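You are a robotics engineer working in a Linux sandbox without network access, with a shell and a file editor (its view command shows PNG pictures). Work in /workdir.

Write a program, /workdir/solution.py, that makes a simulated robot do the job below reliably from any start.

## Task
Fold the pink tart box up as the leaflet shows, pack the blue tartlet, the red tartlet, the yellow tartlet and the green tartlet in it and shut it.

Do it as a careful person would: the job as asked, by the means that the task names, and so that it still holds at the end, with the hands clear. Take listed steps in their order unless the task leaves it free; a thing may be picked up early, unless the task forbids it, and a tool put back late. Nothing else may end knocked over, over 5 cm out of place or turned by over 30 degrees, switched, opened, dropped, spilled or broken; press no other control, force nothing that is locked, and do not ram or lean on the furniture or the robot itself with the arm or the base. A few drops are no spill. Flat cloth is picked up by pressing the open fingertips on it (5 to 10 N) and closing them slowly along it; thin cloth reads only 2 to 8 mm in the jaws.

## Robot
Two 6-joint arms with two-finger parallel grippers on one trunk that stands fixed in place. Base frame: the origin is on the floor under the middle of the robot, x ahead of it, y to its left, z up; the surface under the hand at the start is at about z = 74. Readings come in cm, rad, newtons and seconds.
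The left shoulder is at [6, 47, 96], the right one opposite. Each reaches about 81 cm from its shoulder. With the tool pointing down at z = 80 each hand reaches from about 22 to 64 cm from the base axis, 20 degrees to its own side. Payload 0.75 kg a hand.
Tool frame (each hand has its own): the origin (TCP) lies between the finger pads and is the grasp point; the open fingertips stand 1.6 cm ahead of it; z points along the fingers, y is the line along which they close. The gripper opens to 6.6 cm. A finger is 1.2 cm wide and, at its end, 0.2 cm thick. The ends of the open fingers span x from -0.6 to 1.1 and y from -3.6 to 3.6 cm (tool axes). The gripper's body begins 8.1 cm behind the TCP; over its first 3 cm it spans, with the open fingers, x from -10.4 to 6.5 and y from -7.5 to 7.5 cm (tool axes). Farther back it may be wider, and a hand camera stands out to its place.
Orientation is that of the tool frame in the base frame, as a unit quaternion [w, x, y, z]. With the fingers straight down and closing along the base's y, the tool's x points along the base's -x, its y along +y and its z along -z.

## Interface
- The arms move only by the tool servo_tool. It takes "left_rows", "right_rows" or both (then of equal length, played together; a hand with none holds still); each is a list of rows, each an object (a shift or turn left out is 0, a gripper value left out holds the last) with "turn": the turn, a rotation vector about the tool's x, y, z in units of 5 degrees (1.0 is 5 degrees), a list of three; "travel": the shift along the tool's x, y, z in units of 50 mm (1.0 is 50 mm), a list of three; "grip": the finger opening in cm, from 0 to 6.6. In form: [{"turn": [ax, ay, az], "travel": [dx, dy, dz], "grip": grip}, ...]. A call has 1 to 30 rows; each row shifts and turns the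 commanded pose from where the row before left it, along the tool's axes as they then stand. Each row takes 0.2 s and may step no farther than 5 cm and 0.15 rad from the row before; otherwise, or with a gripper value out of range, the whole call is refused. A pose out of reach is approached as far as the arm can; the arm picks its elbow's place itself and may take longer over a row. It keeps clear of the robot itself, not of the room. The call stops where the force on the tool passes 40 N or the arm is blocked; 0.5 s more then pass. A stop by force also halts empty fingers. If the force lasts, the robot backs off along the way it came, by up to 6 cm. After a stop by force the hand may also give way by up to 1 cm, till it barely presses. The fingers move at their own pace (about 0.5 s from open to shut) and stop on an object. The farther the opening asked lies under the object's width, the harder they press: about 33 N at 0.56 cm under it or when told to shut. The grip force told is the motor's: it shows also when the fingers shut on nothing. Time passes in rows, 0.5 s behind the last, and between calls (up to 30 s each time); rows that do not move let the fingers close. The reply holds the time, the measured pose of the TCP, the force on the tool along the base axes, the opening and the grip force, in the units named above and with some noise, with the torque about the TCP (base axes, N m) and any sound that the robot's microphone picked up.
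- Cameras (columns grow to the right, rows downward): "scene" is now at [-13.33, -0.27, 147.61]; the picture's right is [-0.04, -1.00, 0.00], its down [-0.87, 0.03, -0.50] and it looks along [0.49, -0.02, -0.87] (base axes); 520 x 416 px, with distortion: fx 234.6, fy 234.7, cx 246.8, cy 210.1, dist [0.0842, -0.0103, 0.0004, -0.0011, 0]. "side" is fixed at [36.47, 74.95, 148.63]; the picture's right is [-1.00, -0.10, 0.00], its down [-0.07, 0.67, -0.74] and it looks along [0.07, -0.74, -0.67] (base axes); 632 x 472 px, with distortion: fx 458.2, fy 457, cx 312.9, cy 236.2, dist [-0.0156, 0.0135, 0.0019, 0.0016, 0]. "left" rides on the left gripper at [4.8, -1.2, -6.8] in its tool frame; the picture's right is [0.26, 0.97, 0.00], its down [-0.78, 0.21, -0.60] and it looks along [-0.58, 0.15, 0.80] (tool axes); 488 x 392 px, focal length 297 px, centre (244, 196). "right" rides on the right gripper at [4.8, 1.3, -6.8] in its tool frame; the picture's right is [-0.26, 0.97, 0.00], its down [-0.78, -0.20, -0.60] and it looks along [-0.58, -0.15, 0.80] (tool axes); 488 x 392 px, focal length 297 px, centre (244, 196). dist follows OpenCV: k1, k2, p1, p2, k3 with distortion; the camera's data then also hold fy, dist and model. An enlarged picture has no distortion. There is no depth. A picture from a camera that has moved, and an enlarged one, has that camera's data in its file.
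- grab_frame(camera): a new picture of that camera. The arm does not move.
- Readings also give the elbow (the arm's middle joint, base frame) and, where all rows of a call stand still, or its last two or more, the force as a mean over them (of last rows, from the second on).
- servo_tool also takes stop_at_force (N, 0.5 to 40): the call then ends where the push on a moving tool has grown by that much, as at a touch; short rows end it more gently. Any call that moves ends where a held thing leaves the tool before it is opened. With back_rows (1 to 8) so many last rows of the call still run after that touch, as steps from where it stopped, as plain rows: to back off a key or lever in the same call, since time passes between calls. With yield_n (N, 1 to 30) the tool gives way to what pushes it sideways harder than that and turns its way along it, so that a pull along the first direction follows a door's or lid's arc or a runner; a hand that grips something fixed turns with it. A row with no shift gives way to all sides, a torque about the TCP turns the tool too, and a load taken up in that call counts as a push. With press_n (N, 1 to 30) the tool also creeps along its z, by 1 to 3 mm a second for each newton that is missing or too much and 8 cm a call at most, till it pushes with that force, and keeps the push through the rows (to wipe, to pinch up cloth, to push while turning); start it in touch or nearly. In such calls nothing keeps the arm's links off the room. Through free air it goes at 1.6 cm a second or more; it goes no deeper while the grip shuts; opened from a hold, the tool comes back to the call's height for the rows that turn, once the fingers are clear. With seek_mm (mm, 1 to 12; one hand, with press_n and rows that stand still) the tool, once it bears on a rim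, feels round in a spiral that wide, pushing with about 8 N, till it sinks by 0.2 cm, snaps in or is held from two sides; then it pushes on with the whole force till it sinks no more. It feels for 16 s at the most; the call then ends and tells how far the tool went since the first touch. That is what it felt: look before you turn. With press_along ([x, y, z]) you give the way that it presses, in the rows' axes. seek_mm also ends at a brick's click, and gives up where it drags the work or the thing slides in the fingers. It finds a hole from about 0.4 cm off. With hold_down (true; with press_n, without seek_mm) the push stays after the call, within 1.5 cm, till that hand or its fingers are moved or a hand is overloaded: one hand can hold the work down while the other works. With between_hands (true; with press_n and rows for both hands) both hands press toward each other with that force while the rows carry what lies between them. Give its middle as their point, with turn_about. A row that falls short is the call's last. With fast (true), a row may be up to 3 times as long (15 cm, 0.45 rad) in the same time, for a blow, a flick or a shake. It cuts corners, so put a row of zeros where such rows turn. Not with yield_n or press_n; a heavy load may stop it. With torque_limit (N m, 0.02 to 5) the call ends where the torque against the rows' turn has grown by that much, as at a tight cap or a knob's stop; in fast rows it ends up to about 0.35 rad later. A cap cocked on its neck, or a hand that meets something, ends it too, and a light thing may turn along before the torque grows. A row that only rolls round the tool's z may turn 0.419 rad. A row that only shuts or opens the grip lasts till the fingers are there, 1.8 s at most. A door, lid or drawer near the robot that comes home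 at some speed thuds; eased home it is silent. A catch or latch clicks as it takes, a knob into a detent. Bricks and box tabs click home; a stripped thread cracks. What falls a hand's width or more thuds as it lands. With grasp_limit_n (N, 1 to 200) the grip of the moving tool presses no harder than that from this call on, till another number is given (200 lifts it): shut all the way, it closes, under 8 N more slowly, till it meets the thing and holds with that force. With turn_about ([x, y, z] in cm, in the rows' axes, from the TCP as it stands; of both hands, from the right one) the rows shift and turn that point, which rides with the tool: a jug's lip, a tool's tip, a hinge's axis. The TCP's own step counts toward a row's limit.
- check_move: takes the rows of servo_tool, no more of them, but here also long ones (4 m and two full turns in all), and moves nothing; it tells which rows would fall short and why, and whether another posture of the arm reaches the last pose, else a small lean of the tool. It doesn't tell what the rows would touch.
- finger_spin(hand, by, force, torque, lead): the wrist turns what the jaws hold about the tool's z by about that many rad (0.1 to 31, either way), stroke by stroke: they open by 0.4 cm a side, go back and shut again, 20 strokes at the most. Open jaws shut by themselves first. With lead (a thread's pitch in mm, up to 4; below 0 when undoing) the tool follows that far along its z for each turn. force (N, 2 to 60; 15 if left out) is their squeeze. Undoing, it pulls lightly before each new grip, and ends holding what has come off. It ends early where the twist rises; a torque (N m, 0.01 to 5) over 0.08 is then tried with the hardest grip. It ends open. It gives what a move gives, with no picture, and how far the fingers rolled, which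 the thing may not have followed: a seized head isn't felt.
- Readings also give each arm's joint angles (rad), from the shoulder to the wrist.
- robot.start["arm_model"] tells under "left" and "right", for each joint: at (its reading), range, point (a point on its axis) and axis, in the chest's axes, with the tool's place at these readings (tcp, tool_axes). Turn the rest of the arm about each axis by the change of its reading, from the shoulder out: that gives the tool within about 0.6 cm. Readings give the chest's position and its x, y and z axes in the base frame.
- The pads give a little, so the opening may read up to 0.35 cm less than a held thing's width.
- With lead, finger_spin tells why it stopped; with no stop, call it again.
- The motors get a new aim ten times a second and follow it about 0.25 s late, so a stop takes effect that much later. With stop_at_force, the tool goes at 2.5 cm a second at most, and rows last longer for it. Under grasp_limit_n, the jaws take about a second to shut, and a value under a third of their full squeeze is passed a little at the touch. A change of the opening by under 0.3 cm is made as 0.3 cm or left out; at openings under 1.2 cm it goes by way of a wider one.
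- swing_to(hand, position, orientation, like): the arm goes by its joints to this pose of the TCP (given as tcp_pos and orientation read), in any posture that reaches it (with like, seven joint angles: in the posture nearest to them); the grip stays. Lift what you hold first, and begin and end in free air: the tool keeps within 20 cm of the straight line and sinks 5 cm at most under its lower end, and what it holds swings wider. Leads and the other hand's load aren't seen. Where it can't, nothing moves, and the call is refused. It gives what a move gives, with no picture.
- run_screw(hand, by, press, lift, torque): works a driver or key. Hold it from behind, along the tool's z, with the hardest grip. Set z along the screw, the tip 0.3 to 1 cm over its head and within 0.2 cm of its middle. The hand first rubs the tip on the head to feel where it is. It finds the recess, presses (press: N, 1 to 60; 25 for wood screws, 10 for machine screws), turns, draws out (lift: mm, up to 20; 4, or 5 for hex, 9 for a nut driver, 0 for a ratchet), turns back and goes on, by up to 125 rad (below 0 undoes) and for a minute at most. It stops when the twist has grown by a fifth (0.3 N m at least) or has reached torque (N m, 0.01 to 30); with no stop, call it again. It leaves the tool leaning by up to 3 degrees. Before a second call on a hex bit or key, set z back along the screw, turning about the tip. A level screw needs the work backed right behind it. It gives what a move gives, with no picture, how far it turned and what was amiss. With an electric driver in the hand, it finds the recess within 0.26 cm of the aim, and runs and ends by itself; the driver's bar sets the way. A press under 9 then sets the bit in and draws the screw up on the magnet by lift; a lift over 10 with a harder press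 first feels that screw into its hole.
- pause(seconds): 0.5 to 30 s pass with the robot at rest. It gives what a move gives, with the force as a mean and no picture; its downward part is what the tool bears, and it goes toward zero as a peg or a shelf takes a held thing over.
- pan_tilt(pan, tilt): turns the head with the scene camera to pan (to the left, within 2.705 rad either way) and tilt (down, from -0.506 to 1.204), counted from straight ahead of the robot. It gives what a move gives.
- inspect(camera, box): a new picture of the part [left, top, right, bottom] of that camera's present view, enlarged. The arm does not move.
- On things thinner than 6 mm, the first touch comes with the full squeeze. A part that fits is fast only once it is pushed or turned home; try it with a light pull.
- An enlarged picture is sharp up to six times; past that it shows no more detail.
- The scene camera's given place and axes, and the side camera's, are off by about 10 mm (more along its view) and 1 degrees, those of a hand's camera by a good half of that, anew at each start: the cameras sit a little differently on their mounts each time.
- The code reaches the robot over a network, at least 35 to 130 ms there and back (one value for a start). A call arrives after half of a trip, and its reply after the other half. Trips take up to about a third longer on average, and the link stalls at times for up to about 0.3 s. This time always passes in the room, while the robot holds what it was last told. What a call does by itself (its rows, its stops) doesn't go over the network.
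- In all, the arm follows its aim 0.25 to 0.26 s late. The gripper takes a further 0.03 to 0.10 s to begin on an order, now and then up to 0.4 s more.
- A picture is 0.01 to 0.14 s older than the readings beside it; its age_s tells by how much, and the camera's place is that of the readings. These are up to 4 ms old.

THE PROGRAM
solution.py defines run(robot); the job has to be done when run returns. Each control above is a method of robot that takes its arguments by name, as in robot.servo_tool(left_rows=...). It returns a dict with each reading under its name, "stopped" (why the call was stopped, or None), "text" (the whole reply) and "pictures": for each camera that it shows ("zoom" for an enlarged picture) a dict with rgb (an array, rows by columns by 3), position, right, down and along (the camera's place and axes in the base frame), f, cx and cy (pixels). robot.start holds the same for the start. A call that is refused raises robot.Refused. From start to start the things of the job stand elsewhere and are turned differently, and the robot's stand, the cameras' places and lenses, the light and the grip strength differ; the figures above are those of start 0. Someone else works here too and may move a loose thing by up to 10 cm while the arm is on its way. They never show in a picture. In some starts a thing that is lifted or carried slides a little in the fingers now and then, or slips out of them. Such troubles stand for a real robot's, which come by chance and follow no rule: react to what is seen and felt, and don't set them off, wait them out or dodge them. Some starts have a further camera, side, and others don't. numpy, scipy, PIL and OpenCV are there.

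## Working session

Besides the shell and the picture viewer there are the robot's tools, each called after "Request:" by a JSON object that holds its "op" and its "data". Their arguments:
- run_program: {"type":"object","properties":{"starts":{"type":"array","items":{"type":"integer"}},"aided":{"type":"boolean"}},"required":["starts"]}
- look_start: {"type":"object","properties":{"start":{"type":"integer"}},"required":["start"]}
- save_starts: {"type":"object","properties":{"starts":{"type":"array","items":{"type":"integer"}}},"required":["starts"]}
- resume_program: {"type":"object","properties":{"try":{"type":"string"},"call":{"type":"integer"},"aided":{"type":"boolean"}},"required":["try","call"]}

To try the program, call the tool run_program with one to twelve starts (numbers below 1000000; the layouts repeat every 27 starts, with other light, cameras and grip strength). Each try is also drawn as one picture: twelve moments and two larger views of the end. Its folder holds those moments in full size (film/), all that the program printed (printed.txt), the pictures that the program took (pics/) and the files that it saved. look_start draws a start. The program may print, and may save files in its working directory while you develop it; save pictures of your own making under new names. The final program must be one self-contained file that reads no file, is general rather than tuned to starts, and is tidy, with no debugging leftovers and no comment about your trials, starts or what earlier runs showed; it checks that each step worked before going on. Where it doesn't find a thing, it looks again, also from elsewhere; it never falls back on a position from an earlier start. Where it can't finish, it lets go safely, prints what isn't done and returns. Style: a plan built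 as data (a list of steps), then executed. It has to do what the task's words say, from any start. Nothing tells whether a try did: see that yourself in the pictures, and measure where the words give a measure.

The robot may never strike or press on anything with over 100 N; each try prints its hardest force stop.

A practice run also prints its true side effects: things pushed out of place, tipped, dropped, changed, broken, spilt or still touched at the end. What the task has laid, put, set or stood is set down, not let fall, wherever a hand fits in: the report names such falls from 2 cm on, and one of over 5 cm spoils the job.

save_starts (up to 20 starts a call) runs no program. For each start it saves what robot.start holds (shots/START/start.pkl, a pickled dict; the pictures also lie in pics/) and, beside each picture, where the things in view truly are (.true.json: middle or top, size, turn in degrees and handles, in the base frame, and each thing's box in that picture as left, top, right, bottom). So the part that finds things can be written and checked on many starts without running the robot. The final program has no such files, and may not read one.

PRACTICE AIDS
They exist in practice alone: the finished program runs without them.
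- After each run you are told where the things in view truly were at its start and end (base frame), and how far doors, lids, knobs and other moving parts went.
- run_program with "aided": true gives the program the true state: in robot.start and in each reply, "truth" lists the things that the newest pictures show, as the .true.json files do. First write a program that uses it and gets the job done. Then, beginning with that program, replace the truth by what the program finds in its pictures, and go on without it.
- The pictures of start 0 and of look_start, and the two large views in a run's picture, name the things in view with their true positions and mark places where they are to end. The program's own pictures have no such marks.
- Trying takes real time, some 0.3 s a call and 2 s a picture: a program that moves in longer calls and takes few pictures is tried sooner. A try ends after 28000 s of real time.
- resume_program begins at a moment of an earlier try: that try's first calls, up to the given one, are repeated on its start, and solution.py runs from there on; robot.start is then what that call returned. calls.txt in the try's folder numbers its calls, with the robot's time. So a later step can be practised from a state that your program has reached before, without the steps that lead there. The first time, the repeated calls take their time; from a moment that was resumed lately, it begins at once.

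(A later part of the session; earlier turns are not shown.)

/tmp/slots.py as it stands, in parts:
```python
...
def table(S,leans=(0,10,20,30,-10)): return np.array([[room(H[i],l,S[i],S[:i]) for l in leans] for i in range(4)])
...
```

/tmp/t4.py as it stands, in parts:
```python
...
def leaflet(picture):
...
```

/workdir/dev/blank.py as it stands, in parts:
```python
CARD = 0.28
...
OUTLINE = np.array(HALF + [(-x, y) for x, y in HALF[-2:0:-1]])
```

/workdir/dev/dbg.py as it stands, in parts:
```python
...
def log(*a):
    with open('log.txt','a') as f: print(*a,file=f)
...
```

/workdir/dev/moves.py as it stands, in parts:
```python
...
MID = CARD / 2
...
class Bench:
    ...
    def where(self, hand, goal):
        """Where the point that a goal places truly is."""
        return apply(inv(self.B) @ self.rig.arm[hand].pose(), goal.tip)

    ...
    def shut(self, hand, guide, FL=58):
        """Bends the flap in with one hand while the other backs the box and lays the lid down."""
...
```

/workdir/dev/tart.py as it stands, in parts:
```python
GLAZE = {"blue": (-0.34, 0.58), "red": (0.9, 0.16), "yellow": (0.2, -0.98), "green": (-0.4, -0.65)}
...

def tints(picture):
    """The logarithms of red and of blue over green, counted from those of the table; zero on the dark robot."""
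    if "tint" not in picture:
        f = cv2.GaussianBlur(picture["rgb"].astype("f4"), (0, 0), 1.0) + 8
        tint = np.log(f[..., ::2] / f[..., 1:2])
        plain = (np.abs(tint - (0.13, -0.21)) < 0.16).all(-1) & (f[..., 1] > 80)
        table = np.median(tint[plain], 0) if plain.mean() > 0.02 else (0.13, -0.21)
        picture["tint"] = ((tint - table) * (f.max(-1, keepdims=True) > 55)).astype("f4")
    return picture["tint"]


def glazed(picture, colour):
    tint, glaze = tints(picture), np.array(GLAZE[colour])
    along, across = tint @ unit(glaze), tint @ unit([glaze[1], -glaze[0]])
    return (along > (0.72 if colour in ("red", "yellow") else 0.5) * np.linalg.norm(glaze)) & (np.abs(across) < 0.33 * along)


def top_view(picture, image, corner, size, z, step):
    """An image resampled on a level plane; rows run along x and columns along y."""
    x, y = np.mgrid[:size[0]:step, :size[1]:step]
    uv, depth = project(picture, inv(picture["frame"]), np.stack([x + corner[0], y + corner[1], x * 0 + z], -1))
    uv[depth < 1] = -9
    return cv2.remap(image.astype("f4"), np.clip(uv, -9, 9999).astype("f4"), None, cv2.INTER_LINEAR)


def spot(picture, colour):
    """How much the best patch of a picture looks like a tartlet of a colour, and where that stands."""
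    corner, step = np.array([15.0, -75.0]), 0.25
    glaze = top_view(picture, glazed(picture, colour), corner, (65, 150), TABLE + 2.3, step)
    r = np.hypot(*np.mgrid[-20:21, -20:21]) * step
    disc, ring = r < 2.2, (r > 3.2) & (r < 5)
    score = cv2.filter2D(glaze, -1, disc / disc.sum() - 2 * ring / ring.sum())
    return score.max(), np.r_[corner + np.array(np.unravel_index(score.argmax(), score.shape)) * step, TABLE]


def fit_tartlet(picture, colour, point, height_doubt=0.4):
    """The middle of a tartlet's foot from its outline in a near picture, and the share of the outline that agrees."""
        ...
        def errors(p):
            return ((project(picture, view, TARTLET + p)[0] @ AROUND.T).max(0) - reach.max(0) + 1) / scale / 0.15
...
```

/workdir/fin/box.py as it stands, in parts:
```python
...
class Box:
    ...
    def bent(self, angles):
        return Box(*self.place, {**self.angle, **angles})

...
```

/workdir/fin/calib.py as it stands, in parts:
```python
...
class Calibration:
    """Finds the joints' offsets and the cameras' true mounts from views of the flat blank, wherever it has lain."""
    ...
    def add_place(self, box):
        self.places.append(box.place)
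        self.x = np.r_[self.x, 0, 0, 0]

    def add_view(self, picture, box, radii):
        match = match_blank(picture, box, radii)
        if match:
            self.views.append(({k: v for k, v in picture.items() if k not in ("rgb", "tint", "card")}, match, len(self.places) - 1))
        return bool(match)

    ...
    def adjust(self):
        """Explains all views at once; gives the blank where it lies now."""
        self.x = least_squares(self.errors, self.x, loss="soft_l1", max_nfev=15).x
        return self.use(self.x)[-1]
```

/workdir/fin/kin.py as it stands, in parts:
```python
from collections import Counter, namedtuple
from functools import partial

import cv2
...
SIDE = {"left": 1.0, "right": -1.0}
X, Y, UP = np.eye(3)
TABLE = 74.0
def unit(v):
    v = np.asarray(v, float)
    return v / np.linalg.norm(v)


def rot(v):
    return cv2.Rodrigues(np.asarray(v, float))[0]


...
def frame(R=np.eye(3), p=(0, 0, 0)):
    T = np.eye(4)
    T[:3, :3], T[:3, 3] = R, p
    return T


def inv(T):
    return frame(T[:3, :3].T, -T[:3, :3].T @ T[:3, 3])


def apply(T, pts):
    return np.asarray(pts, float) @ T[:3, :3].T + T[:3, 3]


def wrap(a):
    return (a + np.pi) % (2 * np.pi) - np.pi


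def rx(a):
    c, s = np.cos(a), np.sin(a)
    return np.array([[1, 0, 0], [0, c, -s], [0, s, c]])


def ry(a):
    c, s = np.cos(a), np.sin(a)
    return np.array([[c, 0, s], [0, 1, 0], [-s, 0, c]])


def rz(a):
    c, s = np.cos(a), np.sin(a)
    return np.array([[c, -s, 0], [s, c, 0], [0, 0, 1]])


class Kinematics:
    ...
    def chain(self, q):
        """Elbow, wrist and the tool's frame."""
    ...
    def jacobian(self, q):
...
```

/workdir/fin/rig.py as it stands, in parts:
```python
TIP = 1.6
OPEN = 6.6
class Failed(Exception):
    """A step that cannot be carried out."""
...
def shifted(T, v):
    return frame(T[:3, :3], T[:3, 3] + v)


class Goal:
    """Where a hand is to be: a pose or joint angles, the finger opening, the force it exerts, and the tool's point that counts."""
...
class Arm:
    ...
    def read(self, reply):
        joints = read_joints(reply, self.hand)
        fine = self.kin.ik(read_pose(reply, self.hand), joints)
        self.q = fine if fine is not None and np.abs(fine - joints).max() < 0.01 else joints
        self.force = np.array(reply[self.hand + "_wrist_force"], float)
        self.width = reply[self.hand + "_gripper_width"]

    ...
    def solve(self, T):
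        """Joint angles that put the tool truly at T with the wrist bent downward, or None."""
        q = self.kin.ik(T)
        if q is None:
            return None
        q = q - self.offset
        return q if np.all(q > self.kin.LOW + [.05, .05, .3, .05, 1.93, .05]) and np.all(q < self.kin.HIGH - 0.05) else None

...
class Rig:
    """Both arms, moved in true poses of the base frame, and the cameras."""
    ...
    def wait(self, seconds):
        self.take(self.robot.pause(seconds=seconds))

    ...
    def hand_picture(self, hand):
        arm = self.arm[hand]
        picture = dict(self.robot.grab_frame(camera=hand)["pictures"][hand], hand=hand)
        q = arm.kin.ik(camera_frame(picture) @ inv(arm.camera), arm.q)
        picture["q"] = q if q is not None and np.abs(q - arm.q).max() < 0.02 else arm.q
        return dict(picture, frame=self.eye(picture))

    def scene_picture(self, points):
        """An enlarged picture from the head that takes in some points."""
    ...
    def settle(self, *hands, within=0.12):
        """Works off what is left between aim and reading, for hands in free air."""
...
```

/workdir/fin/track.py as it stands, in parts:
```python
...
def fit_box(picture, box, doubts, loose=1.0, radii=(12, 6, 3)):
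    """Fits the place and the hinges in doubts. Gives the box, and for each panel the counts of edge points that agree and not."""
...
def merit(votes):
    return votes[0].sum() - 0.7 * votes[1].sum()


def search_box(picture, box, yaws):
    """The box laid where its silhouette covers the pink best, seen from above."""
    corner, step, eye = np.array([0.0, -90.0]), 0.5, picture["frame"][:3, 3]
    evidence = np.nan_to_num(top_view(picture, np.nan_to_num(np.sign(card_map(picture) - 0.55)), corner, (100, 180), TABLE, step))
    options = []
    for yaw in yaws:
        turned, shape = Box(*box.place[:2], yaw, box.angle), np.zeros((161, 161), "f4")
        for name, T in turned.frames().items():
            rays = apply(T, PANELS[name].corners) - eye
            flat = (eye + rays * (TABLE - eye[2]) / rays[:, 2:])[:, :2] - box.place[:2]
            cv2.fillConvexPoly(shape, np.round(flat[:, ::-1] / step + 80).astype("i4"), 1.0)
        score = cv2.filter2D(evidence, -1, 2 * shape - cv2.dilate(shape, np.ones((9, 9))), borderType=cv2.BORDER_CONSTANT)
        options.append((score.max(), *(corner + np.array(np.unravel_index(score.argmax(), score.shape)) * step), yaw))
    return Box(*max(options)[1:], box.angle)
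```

View /workdir/pics/t.png

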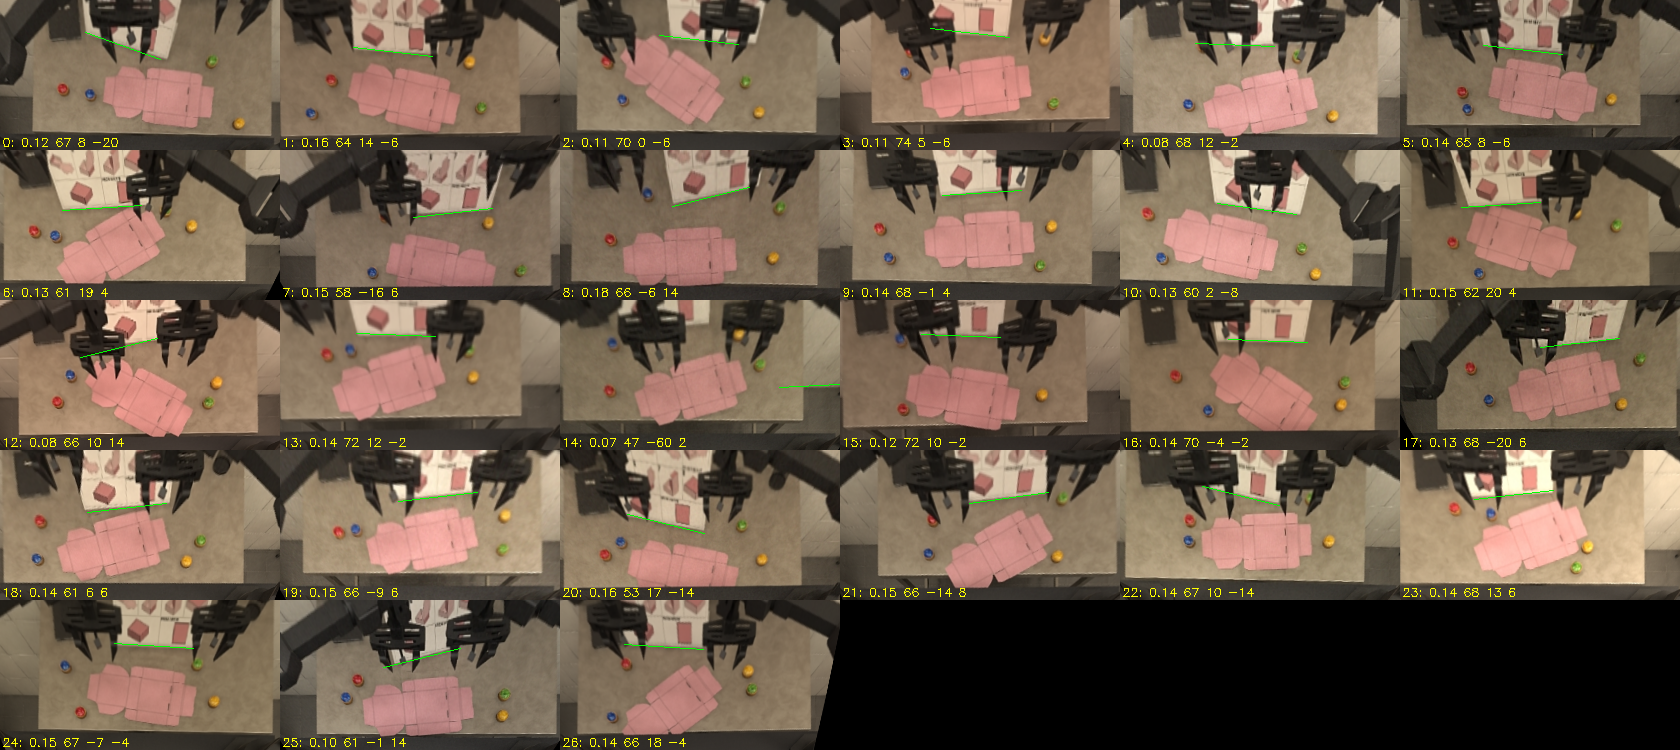

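```bash
cd /workdir; grep -hE "set |free|==|nipped|turned|pried|click|eased|over|nip |down|wall at" runs/037_start25/log.txt runs/042_start25/log.txt | cut -c1-150; echo; cut -c1-170 runs/048_start25/log.txt | tail -32; tail -30 runs/048_start25/printed.txt | cut -c1-200
```

```text
#41 pried at 8.1,-4.0,0.39 e 0.2,-0.5,0.1 g4.93/7 | rs=34 box=37.3,-6.2,3 
#51 set at 3.8,-3.0,2.34 e -0.5,0.5,0.2 g6.59/1 |  
#53 free  | rbe=-14 rfe=-14 rs=87 
#65 pried at -8.5,-3.7,0.19 e -0.6,-0.2,-0.1 g5.18/5 | ls=35 
#76 set at -3.6,-3.9,2.23 e 0.6,-0.4,0.1 g6.53/1 |  
#78 free  | lbe=-22 lfe=-22 ls=90 
#79 == sides  |  
#86 turned at 3.6,-6.9,1.78 e -0.3,0.3,-0.0 g3.01/0 | rfe=108 rs=85 box=37.5,-6.3,4 
#92 nipped at 6.1,-4.2,1.60 e -0.0,-0.2,-0.2 g2.24/0 | rfe=154 rs=89 box=37.5,-6.2,4 
#94 free  | rfe=91 rs=85 
#101 turned at -4.3,-7.0,1.73 e -0.4,0.3,-0.1 g2.98/0 | lfe=112 ls=88 
#110 nipped at -6.1,-4.1,1.60 e -0.0,-0.1,-0.2 g2.14/1 | lfe=156 ls=90 
#112 free  | lfe=93 ls=88 
#113 == fears  |  
#131 turned at 3.9,7.1,1.74 e -0.0,-0.1,-0.1 g3.01/0 | rbe=105 rs=86 box=38.4,-5.2,4 
#140 nipped at 6.0,4.3,1.76 e 0.0,0.2,-0.0 g2.27/1 | rbe=152 rs=88 
#142 free  | rbe=91 rs=85 
#148 turned at -4.2,7.1,1.97 e -0.3,-0.1,0.2 g3.04/0 | lbe=108 box=38.4,-5.4,4 
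#155 nipped at -5.9,4.4,1.38 e 0.1,0.3,-0.4 g2.30/0 | lbe=151 ls=90 rbe=90 rfe=90 box=38.6,-5.6,4 
#157 free  | lbe=90 ls=85 
#158 == bears  |  
#170 == hold2  | box=38.5,-5.8,4 
#180 pried at 0.1,-14.7,0.14 e 0.1,-0.5,-0.1 g5.22/7 | iw=30 wt=6 
#189 free  | fw=49 iw=28 wt=0 
#190 == front  |  
#193 wall at 0.0,-6.1,9.43 e 0.0,0.0,0.0 g5.60/1 | fw=82 iw=49 wt=5 
#197 over at 0.3,-4.8,4.77 e 0.3,-0.1,0.4 g4.54/2 | fw=83 iw=108 lfe=89 ls=86 rfe=89 rs=86 
#200 down at 0.4,-6.6,2.95 e 0.4,-0.1,0.3 g2.18/3 | fw=90 iw=137 lbe=89 lfe=90 ls=90 rfe=90 rs=90 wt=16 box=38.7,-6.0,4 
#201 nip at 0.4,-8.1,2.74 e 0.4,-0.3,0.6 g1.22/20 | iw=128 wt=43 box=38.8,-6.0,4 
#202 nip at 0.4,-8.3,2.52 e 0.4,-0.4,0.4 g0.80/33 | iw=121 wt=59 box=38.8,-5.9,4 
#203 nip at 0.4,-8.2,2.52 e 0.4,-0.4,0.4 g0.80/33 | iw=120 
#205 nip at 0.4,-8.2,2.52 e 0.4,-0.4,0.4 g0.80/33 |  
#207 == roll  |  
#206 hover at -5.5,-7.4,7.05 e 0.0,-0.1,-0.0 g0.00/24 P0 F-5,13,2 | fw=90 iw=121 lbe=89 wt=59 
#212 eased 20 0.0 0.90 at -5.3,-7.1,6.00 e 0.2,0.2,-0.1 g0.00/24 P11 F-2,7,18 | iw=114 wt=66 
   #214 servo_tool ['heard: click, click']
#216 eased 25 0.0 0.90 at -5.3,-7.0,5.85 e 0.2,0.3,-0.3 g0.00/24 P16 F2,-8,25 | iw=99 wt=81 
#224 == latch  | iw=95 wt=84 box=38.7,-6.0,4 
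#235 == shift  | box=38.6,-1.8,4 
#244 == hold3  |  
#254 pried at 7.8,24.4,0.20 e 0.4,0.9,-0.1 g3.01/0 P11 F6,-2,1 | rlw=5 box=38.6,-2.3,5 
#266 pried at 7.5,24.1,0.30 e 0.1,0.6,0.0 g4.54/4 P11 F11,-4,1 | rlw=35 box=38.9,-2.1,6 
#279 set at 3.9,23.3,1.26 e -0.4,-0.2,-0.1 g5.44/0 P0 F-2,0,3 |  
#281 free  | rlw=96 
#291 pried at -8.0,23.1,0.30 e -0.5,-0.4,0.0 g4.32/7 P11 F-14,4,17 | llw=35 
#301 set at -3.5,23.2,1.48 e 0.9,-0.3,0.2 g5.47/0 P2 F-4,2,4 |  
#303 free  | llw=92 
#304 == wings  |  
#314 pried at 2.9,29.2,0.16 e -0.1,0.3,-0.1 g4.64/4 P11 F-14,9,20 | lf=36 
#326 set at 3.3,26.2,1.98 e 0.3,-0.0,-0.0 g5.38/0 P1 F-2,0,2 |  
#328 free  | lf=88 
#329 == flap  |  

#409 seen [ 32.75 -40.6   73.86] 0.75 1.00  |  
#417 taken at -7.1,-36.8,0.42 e 0.1,-0.0,0.0 g5.18/5 P0 F-3,-1,1 |  
#419 held [-0.26 -0.77  1.84] 0.64  |  
#430 put at 3.0,4.3,1.27 e -0.1,-0.0,0.3 g5.18/5 P0 F1,0,3 |  
#440 plan (1.1766666666666667, 'right', 10, 0, 80, 2)  |  
#443 seen [ 43.07 -41.49  73.75] 0.90 1.00  |  
#453 taken at 3.1,-38.0,0.36 e 0.1,0.0,0.1 g5.18/4 P0 F1,1,5 |  
#455 held [-0.09  0.   -0.29] 1.00  |  
#464 put at -3.2,4.3,0.95 e -0.1,-0.0,-0.1 g5.18/4 P0 F1,0,2 |  
{'blue': array([ 2.95, -1.6 ]), 'red': array([-3.07, -2.  ]), 'yellow': array([3.16, 4.49]), 'green': array([-3.05,  4.31])}
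#473 == pack  |  
snapshot 473
#485 steady at 0.1,-6.4,5.79 e 0.1,0.1,0.1 g4.90/1 P13 F-7,-3,22 | iw=95 wt=86 
#487 choose (-1, -90) [ 2.   0.8 13.6 13.6  3.2  3.9  9.5]  |  
#494 taken at -7.5,22.4,3.19 e 0.0,0.1,0.0 g0.26/8 P0 F-4,5,4 | iw=92 llw=91 wt=88 box=38.0,-3.6,2 
#497 lifted at -7.4,11.5,13.22 e 0.1,-0.1,-0.0 g0.26/9 P0 F-5,9,3 | bw=48 llw=93 lid=23 wt=89 box=38.1,-3.6,2 
#499 left at -7.4,17.9,13.17 e 0.1,-2.3,5.2 g2.94/0 P0 F0,0,-5 | iw=91 llw=89 lid=10 box=38.1,-3.5,2 
#499 choose 0 [ 2.   2.9  6.9  1.3  8.6  0.7 23.2]  |  
#507 stood at -0.3,4.7,17.51 e -0.3,0.1,-0.2 g0.00/26 P1 F-3,4,1 | bw=83 lid=27 box=38.2,-3.5,2 
#508 over at -0.6,4.9,11.39 e -0.6,-0.3,0.2 g0.00/26 P2 F0,1,4 | bw=90 lbe=90 lid=30 box=38.2,-3.6,2 
#512 astride at -0.5,3.9,8.75 e -0.5,-0.0,-0.3 g6.14/0 P2 F-2,5,3 | lid=55 lf=56 wt=90 
#513 == lift  |  
snapshot 513
#515 before at -0.0,-8.2,14.20 e -0.0,-0.1,0.2 g4.90/0 P0 F2,1,2 | lid=56 wt=89 
#517 bent at -0.9,-5.1,10.33 e -0.9,0.8,-0.1 g4.90/0 P4 F-6,-7,2 | lid=58 lf=130 wt=88 box=37.8,-4.1,3 
#517 bent at -1.1,3.1,8.63 e -1.1,-0.6,-0.1 g6.14/0 P5 F-3,9,3 |  
#519 entered at -1.1,-5.6,6.97 e -1.1,1.0,0.4 g4.90/0 P4 F-6,-5,3 | lid=71 lf=134 box=37.8,-4.4,4 
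#520 alone at -0.6,2.9,6.38 e -0.6,-0.1,-0.6 g5.86/1 P5 F-6,5,3 | bw=87 lid=87 lf=92 box=38.2,-4.0,3 
#523 pressed at -0.3,3.1,5.61 e -0.3,0.2,-0.3 g5.86/1 P9 F-3,4,13 | bw=90 lid=92 lf=88 box=38.3,-4.0,3 
#526 released  | bw=88 lid=93 lf=87 rlw=95 box=38.3,-4.1,2 
#532 == shut  |  
snapshot 532
```

```bash
cd /workdir; python3 - <<'E'
s=open('fin/kin.py').read()
s=s.replace("from collections import Counter, namedtuple\nfrom functools import partial\n","from collections import namedtuple\nfrom functools import partial\nfrom itertools import product\n")
open('fin/kin.py','w').write(s)
s=open('fin/track.py').read()
s=s.replace('''def search_box(''','''def scan_hinges(picture, box, names):
    """The box with the angles of some hinges that fit best, wherever they stand."""
    grid = range(-40, 131, 10) if len(names) == 1 else range(0, 121, 15)
    starts = [box] + [box.bent(dict(zip(names, angles))) for angles in product(grid, repeat=len(names))]
    fits = [fit_box(picture, start, dict.fromkeys(names, 6), 0.02, (8, 3)) for start in starts]
    return max(fits, key=lambda fit: merit(fit[1]) - sum(abs(fit[0].angle[name] - box.angle[name]) for name in names) / 40)[0]


def search_box(''')
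open('fin/track.py','w').write(s)
s=open('dev/tart.py').read()
a=s.index("def tints("); b=s.index("def glazed("); s=s[:a]+s[b:]
a=s.index("def top_view("); b=s.index("def spot("); s=s[:a]+s[b:]
s=s.replace("def spot(","def spot_tartlet(")
s+='''

def find_leaflet(picture):
    """The frame of the leaflet's foot: a long edge with brighter paper beyond it. None if there is no such edge."""
    corner, step = np.array([40.0, -70.0]), 0.5
    light = top_view(picture, picture["rgb"][..., 1], corner, (50, 140), TABLE, step) / picture["table"]
    rise = np.zeros_like(light)
    rise[2:-2] = np.clip(np.log((light[4:] + 0.05) / (light[:-4] + 0.05)), -0.15, 0.15) * (np.minimum(light[4:], light[:-4]) > 0.55)
    t, options = np.arange(-48, 48.1, 0.5), []
    for yaw in np.radians(np.arange(-30, 31, 2)):
        line = np.zeros((101, 101), "f4")
        line[np.round(50 - t * np.sin(yaw)).astype(int), np.round(50 + t * np.cos(yaw)).astype(int)] = np.where(np.abs(t) < 40, 1, -0.7)
        score = cv2.filter2D(rise, -1, line / 80, borderType=cv2.BORDER_CONSTANT)
        options.append((score.max(), *(corner + np.array(np.unravel_index(score.argmax(), score.shape)) * step), yaw))
    score, x, y, yaw = max(options)
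    return frame(rz(yaw), [x, y, TABLE]) if score > 0.075 else None


def bare_spots(picture):
    """Points of the table within easy reach that have nothing dark or coloured near them."""
    corner, step = np.array([25.0, -55.0]), 0.5
    light = top_view(picture, picture["rgb"][..., 1], corner, (45, 110), TABLE, step) / picture["table"]
    tint = top_view(picture, tints(picture), corner, (45, 110), TABLE, step)
    bare = cv2.medianBlur(((light > 0.55) & (np.abs(tint) < 0.13).all(-1)).astype("u1"), 5)
    room = cv2.distanceTransform(bare, cv2.DIST_L2, 3) * step
    return [np.array([x, y, TABLE]) for x in range(35, 60, 2) for y in range(-47, 48, 2)
            if room[int((x - corner[0]) / step), int((y - corner[1]) / step)] > 3.5]
'''
open('fin/tart.py','w').write(s)
E
cat > fin/bench.py <<'E'
HALF_TIP = 0.45
STAND = (17.5, 86.0)
WORK_X = 39.8
TABLE_VIEW = [(x, y, TABLE) for x in (22, 80) for y in (-62, 62)]
BOX_VIEW = [(x, y, 0) for x in (-15, 15) for y in (-21, 35)] + [(0, 8, 24)]

Hold = namedtuple("Hold", "role stances point")
Spot = namedtuple("Spot", "y room span least")


def stance(toward_x=0.0, toward_y=0.0, roll=0.0):
    """A tool that points down, rolled (0: closing along y), its wrist then leant toward y and toward x; in degrees."""
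    a, b, c = np.radians([toward_x, toward_y, roll])
    return ry(a) @ rx(-b) @ rz(c) @ ry(np.pi)


def outreach(arm, point, lean, roll=0.0, swerve=0.0):
    """A tool that leans from straight down the way the arm reaches out to a point; in degrees."""
    way = point - arm.kin.shoulder
    return rz(np.arctan2(way[1], way[0]) + np.radians(swerve)) @ ry(np.radians(180 - lean)) @ rz(np.radians(roll))


def arc(out, angle):
    """The direction of a panel that lay along out and is raised by angle (degrees)."""
    return out * np.cos(np.radians(angle)) + UP * np.sin(np.radians(angle))


def through(at, *keys, n=4):
    """The goals that at gives on the way from one tuple of its arguments to the next."""
    return [at(*v) for a, b in zip(keys, keys[1:]) for v in np.linspace(a, b, n + 1)[1:]]


def raised(goal, height):
    return Goal(shifted(goal.at, UP * height), goal.grip, tip=goal.tip)


def hand_balls(arm, q, grip):
    """Middles and radii of balls that enclose a hand and its forearm."""
    elbow, wrist, T = arm.kin.chain(q + arm.offset)
    balls = ([(0, y, -8.4, 2.2) for y in (-6, -3, 0, 3, 6)] + [(x, 0, -12.6, 3.1) for x in (-10.5, -7, -3.5)]
             + [(5, -1.2 * SIDE[arm.hand], -8, 1.9), (0, 0, -12, 4), (0, 0, -17, 4.2)]
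             + [(0, s * (grip / 2 + y), z, r) for s in (-1, 1) for y, z, r in ((1.6, -5, 2.2), (0.8, -1.8, 1.4))])
    balls = np.array(balls, float)
    fore = wrist + np.linspace(0, 1, 7)[:, None] * (elbow - wrist)
    return np.r_[apply(T, balls[:, :3]), fore], np.r_[balls[:, 3], np.full(7, 4.2)]


class Bench:
    """What is known of the table, and moves given in the box's frame. The hands are named by the box's end that they work at."""

    def __init__(self, robot):
        self.rig = Rig(robot)
        self.arm, self.calibration = self.rig.arm, Calibration(self.rig)
        self.box, self.leaflet, self.tartlets = None, None, {}
        self.holding, self.overbent, self.locked = None, {}, False

    @property
    def B(self):
        return self.box.frame

    @property
    def sense(self):
        """1 where the lid lies to the left, else -1."""
        return np.sign(np.cos(self.box.place[2]))

    @property
    def front(self):
        return "right" if self.sense > 0 else "left"

    @property
    def back(self):
        return "left" if self.sense > 0 else "right"

    def look(self, *unsure):
        """Finds the box anew. Each of unsure is a tuple of hinges that may stand at any angle."""
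        picture = self.rig.scene_picture(apply(self.B, BOX_VIEW))
        box, votes = fit_box(picture, self.box, {})
        if votes[0].sum() < 3 * votes[1].sum():
            found = search_box(self.rig.scene_picture(TABLE_VIEW), self.box, self.box.place[2] + np.radians(np.arange(-40, 41, 4)))
            if np.linalg.norm(found.place[:2] - box.place[:2]) > 3:
                picture = self.rig.scene_picture(apply(found.frame, BOX_VIEW))
            box = max(fit_box(picture, box, {}), fit_box(picture, found, {}), key=lambda fit: merit(fit[1]))[0]
        for names in unsure:
            box = scan_hinges(picture, box, names)
        box, votes = fit_box(picture, box, {name: 3 for name in HINGES if box.angle[name]}, 0.5, (6, 3))
        if merit(votes) < 20:
            raise Failed("the box cannot be made out")
        self.box = box
        return picture

    def expect(self, angles):
        self.box = self.box.bent(angles)

    def goal(self, R, point, grip=0.0, finger=None, push=(0, 0, 0), corner=-UP):
        """The tool turned as R with a fingertip's corner at point; finger and corner are the ways in which they lie."""
        y = 0.0 if finger is None else np.sign(R[:, 1] @ finger) * grip / 2
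        tip, mirror = np.array([HALF_TIP * np.clip(R[:, 0] @ corner * 5, -1, 1), y, TIP]), np.diag([1, self.sense, 1])
        return Goal(self.B @ frame(R @ mirror, point - R @ tip), grip, self.B[:3, :3] @ push, mirror @ tip)

    def off_leaflet(self, points):
        """How far points keep off the propped-up leaflet and the space behind it."""
        if self.leaflet is None:
            return np.full(len(points), 99.0)
        x, y, z = apply(inv(self.leaflet), points).T
        return np.max([0.5 * z - 0.87 * x, np.abs(y) - 20.5, z - 30], 0)

    def leeway(self, hand, goals):
        """How well a path keeps off joint limits, the table, the leaflet, the robot's stand and the other hand; 1 or more is good."""
        arm, other = self.arm[hand], self.arm["left" if hand == "right" else "right"]
        there, size = hand_balls(other, other.aim, other.grip)
        worst = []
        for goal in goals:
            q = arm.solve(goal.at)
            if q is None:
                return np.array([-9.0])
            here, radii = hand_balls(arm, q, goal.grip)
            inside = np.abs(apply(inv(self.B), here[:11])[:, :2]).max(1) < 8.2 + radii[:11] / 2
            worst.append([(q[4] - 0.1) / 0.25, (q[2] - 0.4) / 0.45, (3.0 - abs(q[3])) / 0.2, (3.0 - abs(q[5])) / 0.15,
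                          (np.linalg.norm(here[:, None] - there, axis=2) - radii[:, None] - size).min() / 1.5,
                          (here[:11, 2] - 4 * inside - radii[:11] - TABLE).min() / 2.5,
                          (np.maximum(here[:, 0] - STAND[0], here[:, 2] - STAND[1]) - radii).min() / 0.5,
                          (self.off_leaflet(here) - radii).min() + 0.5])
        return np.min(worst, 0)

    def choose(self, hand, path, options):
        """The first of some options whose path has enough leeway, else the one with the most."""
        scores = [min(self.leeway(hand, path(option)).min(), 1.0) for option in options]
        if max(scores) < -0.3:
            raise Failed(f"the {hand} hand has no room")
        return options[int(np.argmax(scores))]

    def run(self, hand, goals, speed=2.0, **options):
        self.rig.run([{hand: goal} for goal in goals], speed, **options)

    def rise(self, *hands, height=14.0):
        poses = {hand: self.arm[hand].goal() for hand in hands}
        stage = {hand: Goal(shifted(T, UP * (TABLE + height - T[2, 3]))) for hand, T in poses.items() if T[2, 3] < TABLE + height - 0.5}
        if stage:
            self.rig.run([stage], 3.0)

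    def park(self, *hands):
        """Takes hands up and aside, out of the head camera's view of the table."""
        if self.holding and getattr(self, self.holding.role) in hands:
            self.holding = None
        ends = {hand: self.arm[hand].solve(frame(stance(-10, 10 * SIDE[hand], -45 * SIDE[hand]), [32, 42 * SIDE[hand], TABLE + 24])) for hand in hands}
        away = [hand for hand in hands if np.abs(ends[hand] - self.arm[hand].aim).max() > 0.08]
        if away:
            self.rise(*away, height=24.0 if self.box and self.box.angle["back wall"] > 25 else 14.0)
            self.rig.run([{hand: Goal(ends[hand]) for hand in away}], 3.5)

    def let_go(self):
        """Frees whatever the hands pinch or press, and parks them."""
        self.rig.run([{hand: Goal(grip=min(arm.width + 1.5, OPEN)) for hand, arm in self.arm.items()}], rows=5, grasp_limit_n=200)
        self.park(*SIDE)

    def hover(self, hand, goal, gap=1.0, height=12.0, settle=True):
        """Comes down from above to rest a gap over a goal."""
        self.run(hand, [raised(goal, max(TABLE + height - goal.at[2, 3], gap))], 3.5, joints=True)
        self.run(hand, [raised(goal, gap)])
        if settle:
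            self.rig.settle(hand)

    def plant(self, hand, goal, force):
        self.run(hand, [goal, Goal(push=-UP * force)], rows=3)

    def bear(self, hand, reading):
        """Presses harder till the hand's force reading has come up to a value."""
        arm = self.arm[hand]
        for _ in range(4):
            missing = reading - np.linalg.norm(arm.force)
            if missing > 1.2:
                self.run(hand, [Goal(push=arm.push - UP * min(missing / 1.7, 5))] * 4)

    def insist(self, hand, goal, normal):
        """Changes the push along a normal until the fingertip rests at its goal."""
        arm, n = self.arm[hand], self.B[:3, :3] @ normal
        for _ in range(4):
            self.rig.wait(1.5)
            miss = (apply(goal.at, goal.tip) - apply(arm.pose(), goal.tip)) @ n
            give = ((arm.kin.jacobian(arm.q)[:3].T @ n) ** 2 / arm.STIFF).sum() / 100
            if abs(miss) > 0.08:
                self.run(hand, [Goal(push=arm.push + n * np.clip(miss / give, -3, 3))], rows=2)

    def wanted(self, spot):
        """The box as it should lie at a spot: square to the robot, and nearer to it where the leaflet leaves too little room."""
        for x in np.arange(WORK_X, spot.least, -0.25):
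            box = Box(x, spot.y * self.sense, 0.0 if self.sense > 0 else np.pi, self.box.angle)
            if self.off_leaflet(apply(box.frame, [(spot.room, y, 0) for y in np.linspace(*spot.span, 15)])).min() > 0:
                break
        return box

    def astray(self, spot):
        """How far the box lies from a spot, and by how many degrees it is turned."""
        miss = self.wanted(spot).place - self.box.place
        return np.hypot(miss[0], miss[1] / 1.5), abs(np.degrees(wrap(miss[2])))

    def way_to(self, spot, n=8):
        """The box on its way from where it lies to a spot."""
        miss = self.wanted(spot).place - self.box.place
        return [Box(*(self.box.place + np.r_[miss[:2], wrap(miss[2])] * t), self.box.angle) for t in np.linspace(0, 1, n + 1)]

    def drag(self, spot):
        """Drags the box to a spot and squares it, one fingertip on its base and one on its lid."""
        def track(hand, option):
            point, lean, roll = option
            places = [apply(box.frame, [*point, CARD]) for box in self.way_to(spot)]
            turns = [outreach(self.arm[hand], p, lean, roll) for p in places]
            return [Goal(frame(R, p - R @ [0, 0, TIP] + UP * HALF_TIP * abs(R[2, 0])), 0.0) for R, p in zip(turns, places)]
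        self.park(*SIDE)
        self.look()
        options = {}
        for hand, y in ((self.front, 2 if self.box.angle["far side"] > 20 else -5.5), (self.back, 22)):
            options[hand] = self.choose(hand, partial(track, hand), [((x, y), lean, roll) for x in (0, 4, -4) for lean in (15, 25, 5, 35) for roll in (0, 90, -90)])
            self.hover(hand, track(hand, options[hand])[0], settle=False)
        before = self.box.place
        self.look()
        if np.abs(self.box.place - before).max() > 1.5:
            raise Failed("the box has been moved")
        self.rig.run([{hand: track(hand, option)[0] for hand, option in options.items()}, dict.fromkeys(options, Goal(push=-UP * 6))], rows=3)
        for _ in range(3):
            stages, way = [], self.way_to(spot)
            for hand, option in options.items():
                goals = track(hand, option)
                slip = (self.arm[hand].pose()[:3, 3] - goals[0].at[:3, 3]) * (1, 1, 0)
                pull = goals[-1].at[:3, 3] - goals[0].at[:3, 3]
                push = pull * 2.5 / max(np.linalg.norm(pull), 1.0) - UP * 6
                stages.append([Goal(shifted(goal.at, slip), 0.0, push) for goal in goals] + [Goal(push=-UP * 6)] * 3)
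            self.rig.run([dict(zip(options, stage)) for stage in zip(*stages)], 0.7)
            self.box = way[-1]
            self.look()
            if np.all(np.less(self.astray(spot), (0.7, 1.5))):
                break
        self.park(*SIDE)

    def slide(self, hand, spot):
        """Slides the box to a spot by the hand that holds it down."""
        arm, way = self.arm[hand], np.r_[self.wanted(spot).place[:2] - self.box.place[:2], 0]
        light = Goal(push=-UP * 7)
        self.run(hand, [light, Goal(shifted(arm.goal(), way), push=unit(way) * 3 - UP * 7), light, Goal(push=arm.push)], 0.5, rows=3)
        self.box = Box(*(self.box.place + way), self.box.angle)
        self.look()

    def hold(self, hold, spot):
        """Sees to it that the box lies at a spot, with a hand holding it down."""
        hand = getattr(self, hold.role)

        def at(how):
            return self.goal(stance(*how), [*hold.point, CARD])

        def on_point():
            return np.linalg.norm(apply(inv(self.B) @ self.arm[hand].pose(), [0, 0, TIP])[:2] - hold.point) < 1.6
        self.look()
        if np.any(np.greater(self.astray(spot), (7, 8))):
            self.drag(spot)
        if self.holding != hold or not on_point():
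            self.park(*SIDE)
            self.look()
            goal = at(self.choose(hand, lambda how: [at(how)], hold.stances))
            self.hover(hand, goal)
            self.look()
            if not on_point():
                raise Failed("the box has been moved")
            self.plant(hand, goal, 14)
            self.holding = hold
            self.look()
        if self.astray(spot)[0] > 0.8:
            self.slide(hand, spot)
E
cat > fin/fold.py <<'E'
def leaning(end, rolls=(90,)):
    """Stances with the wrist leant toward an end of the box, the fingers closing along x."""
    return [(0, end * lean, end * roll) for roll in rolls for lean in (12, 20, 5, 25, 0)]


def prying(bench, how, hinge, out, width, angle, shut=0.0, push=(0, 0, 0)):
    """The hand astride a flat panel, rocked by an angle over the fingertip at the hinge."""
    R = rot(np.cross(out, UP) * np.radians(angle - 3)) @ stance(*how)
    return bench.goal(R, hinge - out * 0.25 + UP * MID, width + 0.85 - shut, -out, push)


def pry(bench, hand, how, hinge, out, width, angle=36):
    """Lifts a flat panel's edge: pinches it between hinge and edge, and rocks the hand over the inner fingertip."""
    at, arm = partial(prying, bench, how, hinge, out, width), bench.arm[hand]

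    def squeeze(a):
        goal = at(a, 0.35, -UP * 11)
        goal.grip = width - 1.8
        return goal
    for _ in range(4):
        bench.hover(hand, at(0))
        bench.plant(hand, at(0), 11)
        bench.run(hand, [squeeze(a) for a in np.arange(0, 4.5, 0.8)], rows=2, grasp_limit_n=6)
        if arm.width > width - 1.2:
            bench.run(hand, [squeeze(a) for a in range(6, angle + 1, 2)])
            bench.rig.wait(3)
        held = arm.width > width - 1.4
        bench.run(hand, [at(angle if held else 5, 0, -UP * 3)], rows=3)
        bench.run(hand, [at(2)], rows=3, grasp_limit_n=200)
        if held:
            return
        bench.rise(hand)
        bench.look()
    raise Failed("a panel's edge could not be lifted")


def sweeping(bench, how, hinge, out, width, angle, force=0.0):
    """The outer fingertip behind a panel that is raised by an angle."""
    along, normal = arc(out, angle), arc(out, angle + 90)
    if angle < 90:
        point = hinge + along * (width - min((90 - angle) / 45, 1)) - UP * 1.3 + out * MID
    else:
        point = hinge + along * (width - 1.3) - normal * MID
    point[2] = max(point[2], 0.4)
    return bench.goal(stance(*how), point, width + 0.7, out, normal * force * min(angle / 90, 1))


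def overbend(bench, name, rest):
    """The angle at which a panel has to be held for it to come to rest at another."""
    now = bench.box.angle[name]
    bench.overbent[name] = min(bench.overbent[name] + (rest - now) / 0.66 if name in bench.overbent and now > 45 else rest / 0.66 + 18, 172)
    return bench.overbent[name]


def crease(bench, name, role, stances, along, rest, force):
    """Pries a flat panel up, takes it round its hinge, and holds it overbent till the crease has set."""
    hand, panel, now = getattr(bench, role), PANELS[name], bench.box.angle[name]
    out, width, angle = panel.out, panel.width, overbend(bench, name, rest)
    hinge = panel.root + np.abs(np.cross(out, UP)) * along
    how = bench.choose(hand, lambda how: [prying(bench, how, hinge, out, width, a) for a in (0, 18, 36)]
                       + [sweeping(bench, how, hinge, out, width, a) for a in (45, 90, angle)], stances)
    at = partial(sweeping, bench, how, hinge, out, width, force=force)
    if now < 25:
        pry(bench, hand, how, hinge, out, width)
        bench.run(hand, [at(15)], 0.5)
    else:
        bench.hover(hand, at(max(now - 30, 8)), 0.0, settle=False)
    bench.run(hand, [at(a) for a in np.r_[np.arange(max(21, now - 25), 90, 7.0), np.linspace(90, angle, 9)]])
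    bench.insist(hand, at(angle), arc(out, angle + 90))
    bench.expect({name: rest})
    clear = bench.goal(stance(*how), hinge + arc(out, min(rest, 90)) * (width - 0.5) + out * 1.5, width + 0.7, out)
    bench.run(hand, [at(a, force=0) for a in np.linspace(angle, rest + 10, 5)] + [clear])
    bench.rise(hand)


def tuck(bench, way, end, rest):
    """Turns an ear in with the outer finger, then pinches it against its side till the crease has set."""
    hand, name, e, outward = getattr(bench, end), f"{way} {end} ear", ENDS[end], WAYS[way] * X
    root, now, angle = outward * 8.16 + [0, e * 7.82, 1.8], bench.box.angle[name], min(overbend(bench, name, rest), 160)

    def along(a):
        return e * Y * np.cos(np.radians(a)) - outward * np.sin(np.radians(a))

    def turn(how, a, gap=0.0):
        point = root + along(a) * 4.3 - along(a + 90) * (MID + gap)
        return bench.goal(stance(*how), point, min(OPEN, 3.0 - min(a, 0) / 12), outward, along(a + 90) * max(a, 0) / 90, -e * Y)

    def pinch(how, a, gap=0.0):
        point = root + along(a) * 4.3 - along(a + 90) * (MID + gap)
        return bench.goal(stance(*how), point, min(OPEN, (root - point) @ outward + MID + max(135 - a, 0) / 25), -outward, corner=-e * Y)
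    how = bench.choose(hand, lambda how: [turn(how, -45, 1.6), turn(how, 95), pinch(how, 28, 1.2), pinch(how, 90), pinch(how, angle)],
                       [(0, e * lean, e * 90) for lean in (24, 20)])
    turn, pinch = partial(turn, how), partial(pinch, how)
    if now < 45:
        bench.hover(hand, turn(-45, 1.6), 0.0, settle=False)
        bench.run(hand, [turn(-30, 1.0), turn(-15, 0.4)] + [turn(a) for a in range(0, 101, 10)], 0.9)
        bench.rig.wait(3)
        bench.run(hand, [turn(80), turn(60), turn(40), turn(35, 0.5)])
        bench.rise(hand, height=9.5)
    bench.hover(hand, pinch(28, 1.2), 0.0, 9.5 if now < 45 else 12.0)
    bench.run(hand, [pinch(a) for a in np.linspace(45, angle, 15)])
    bench.rig.wait(9)
    bench.expect({name: rest})
    bench.run(hand, [pinch(a) for a in np.linspace(angle, 90, 5)] + [pinch(85, 1.0)])
    bench.rise(hand)


def inner_wall(wall, bend, reach):
    """A point of the inner wall, with the front wall raised by one angle and the inner wall bent from it by another."""
    top = wall + np.interp(bend, [0, 110, 180], [0, 18, 75])
    return np.array([0, -8.16, MID]) + arc(-Y, wall) * 5.7 + arc(-Y, top) * 0.67 + arc(-Y, wall + bend) * reach


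def raise_front(bench):
    """Takes the inner wall by its faces, stands the front wall up by it, and holds it till the crease has set."""
    hand, panel = bench.front, PANELS["inner wall"]
    how = bench.choose(hand, lambda how: [prying(bench, how, panel.root, -Y, panel.width, a) for a in (0, 18, 36)], [(x, 0, 0) for x in (0, -10, 10)])

    def lift(wall, bend, lap, grip):
        point = inner_wall(wall, bend, panel.width - min((90 - wall - bend) / 45, 1)) - UP * lap - Y * MID
        point[2] = max(point[2], 0.4)
        return bench.goal(stance(*how), point, grip, -Y)

    def carry(wall, bend, grip, force):
        return bench.goal(stance(how[0], wall + bend - 90, how[2]), inner_wall(wall, bend, 2.9), grip, push=Y * force)
    if bench.box.angle["front wall"] + bench.box.angle["inner wall"] < 25:
        pry(bench, hand, how, panel.root, -Y, panel.width)
    else:
        bench.hover(hand, lift(0, 5, 1.3, OPEN), 0.0, settle=False)
    bench.run(hand, [lift(0, 15, 1.3, 6.0)], 0.5)
    bench.run(hand, through(lift, (0, 15, 1.3, 6.0), (0, 35, 1.3, 5.0), (3, 60, 1.6, 3.5), (10, 80, 2.4, 1.6), n=5), 0.6)
    bench.run(hand, [carry(10, 80, 0, 1)], rows=4)
    bench.run(hand, through(carry, (10, 80, 0, 1), (50, 42, 0, 2), (86, 10, 0, 2), n=7))
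    bench.rig.wait(8)
    bench.expect({"front wall": 49, "inner wall": 28})
    bench.run(hand, through(carry, (86, 10, 0, 2), (55, 22, 0, 0), (55, 22, 3, 0)))
    bench.run(hand, [Goal(bench.arm[hand].goal() @ frame(p=[0, 0, -4.5]))])
    bench.rise(hand, height=16.0)


def roll_over(bench):
    """Curls the inner wall over the ears with one finger while the other backs the front wall, and pinches it."""
    hand, x = bench.front, 3.5

    def at(wall, bend, lean, slack):
        normal = arc(-Y, wall + bend + 90)
        point = inner_wall(wall, bend, 3.7) - normal * (MID + 0.2 * (wall + bend < 150)) + X * x
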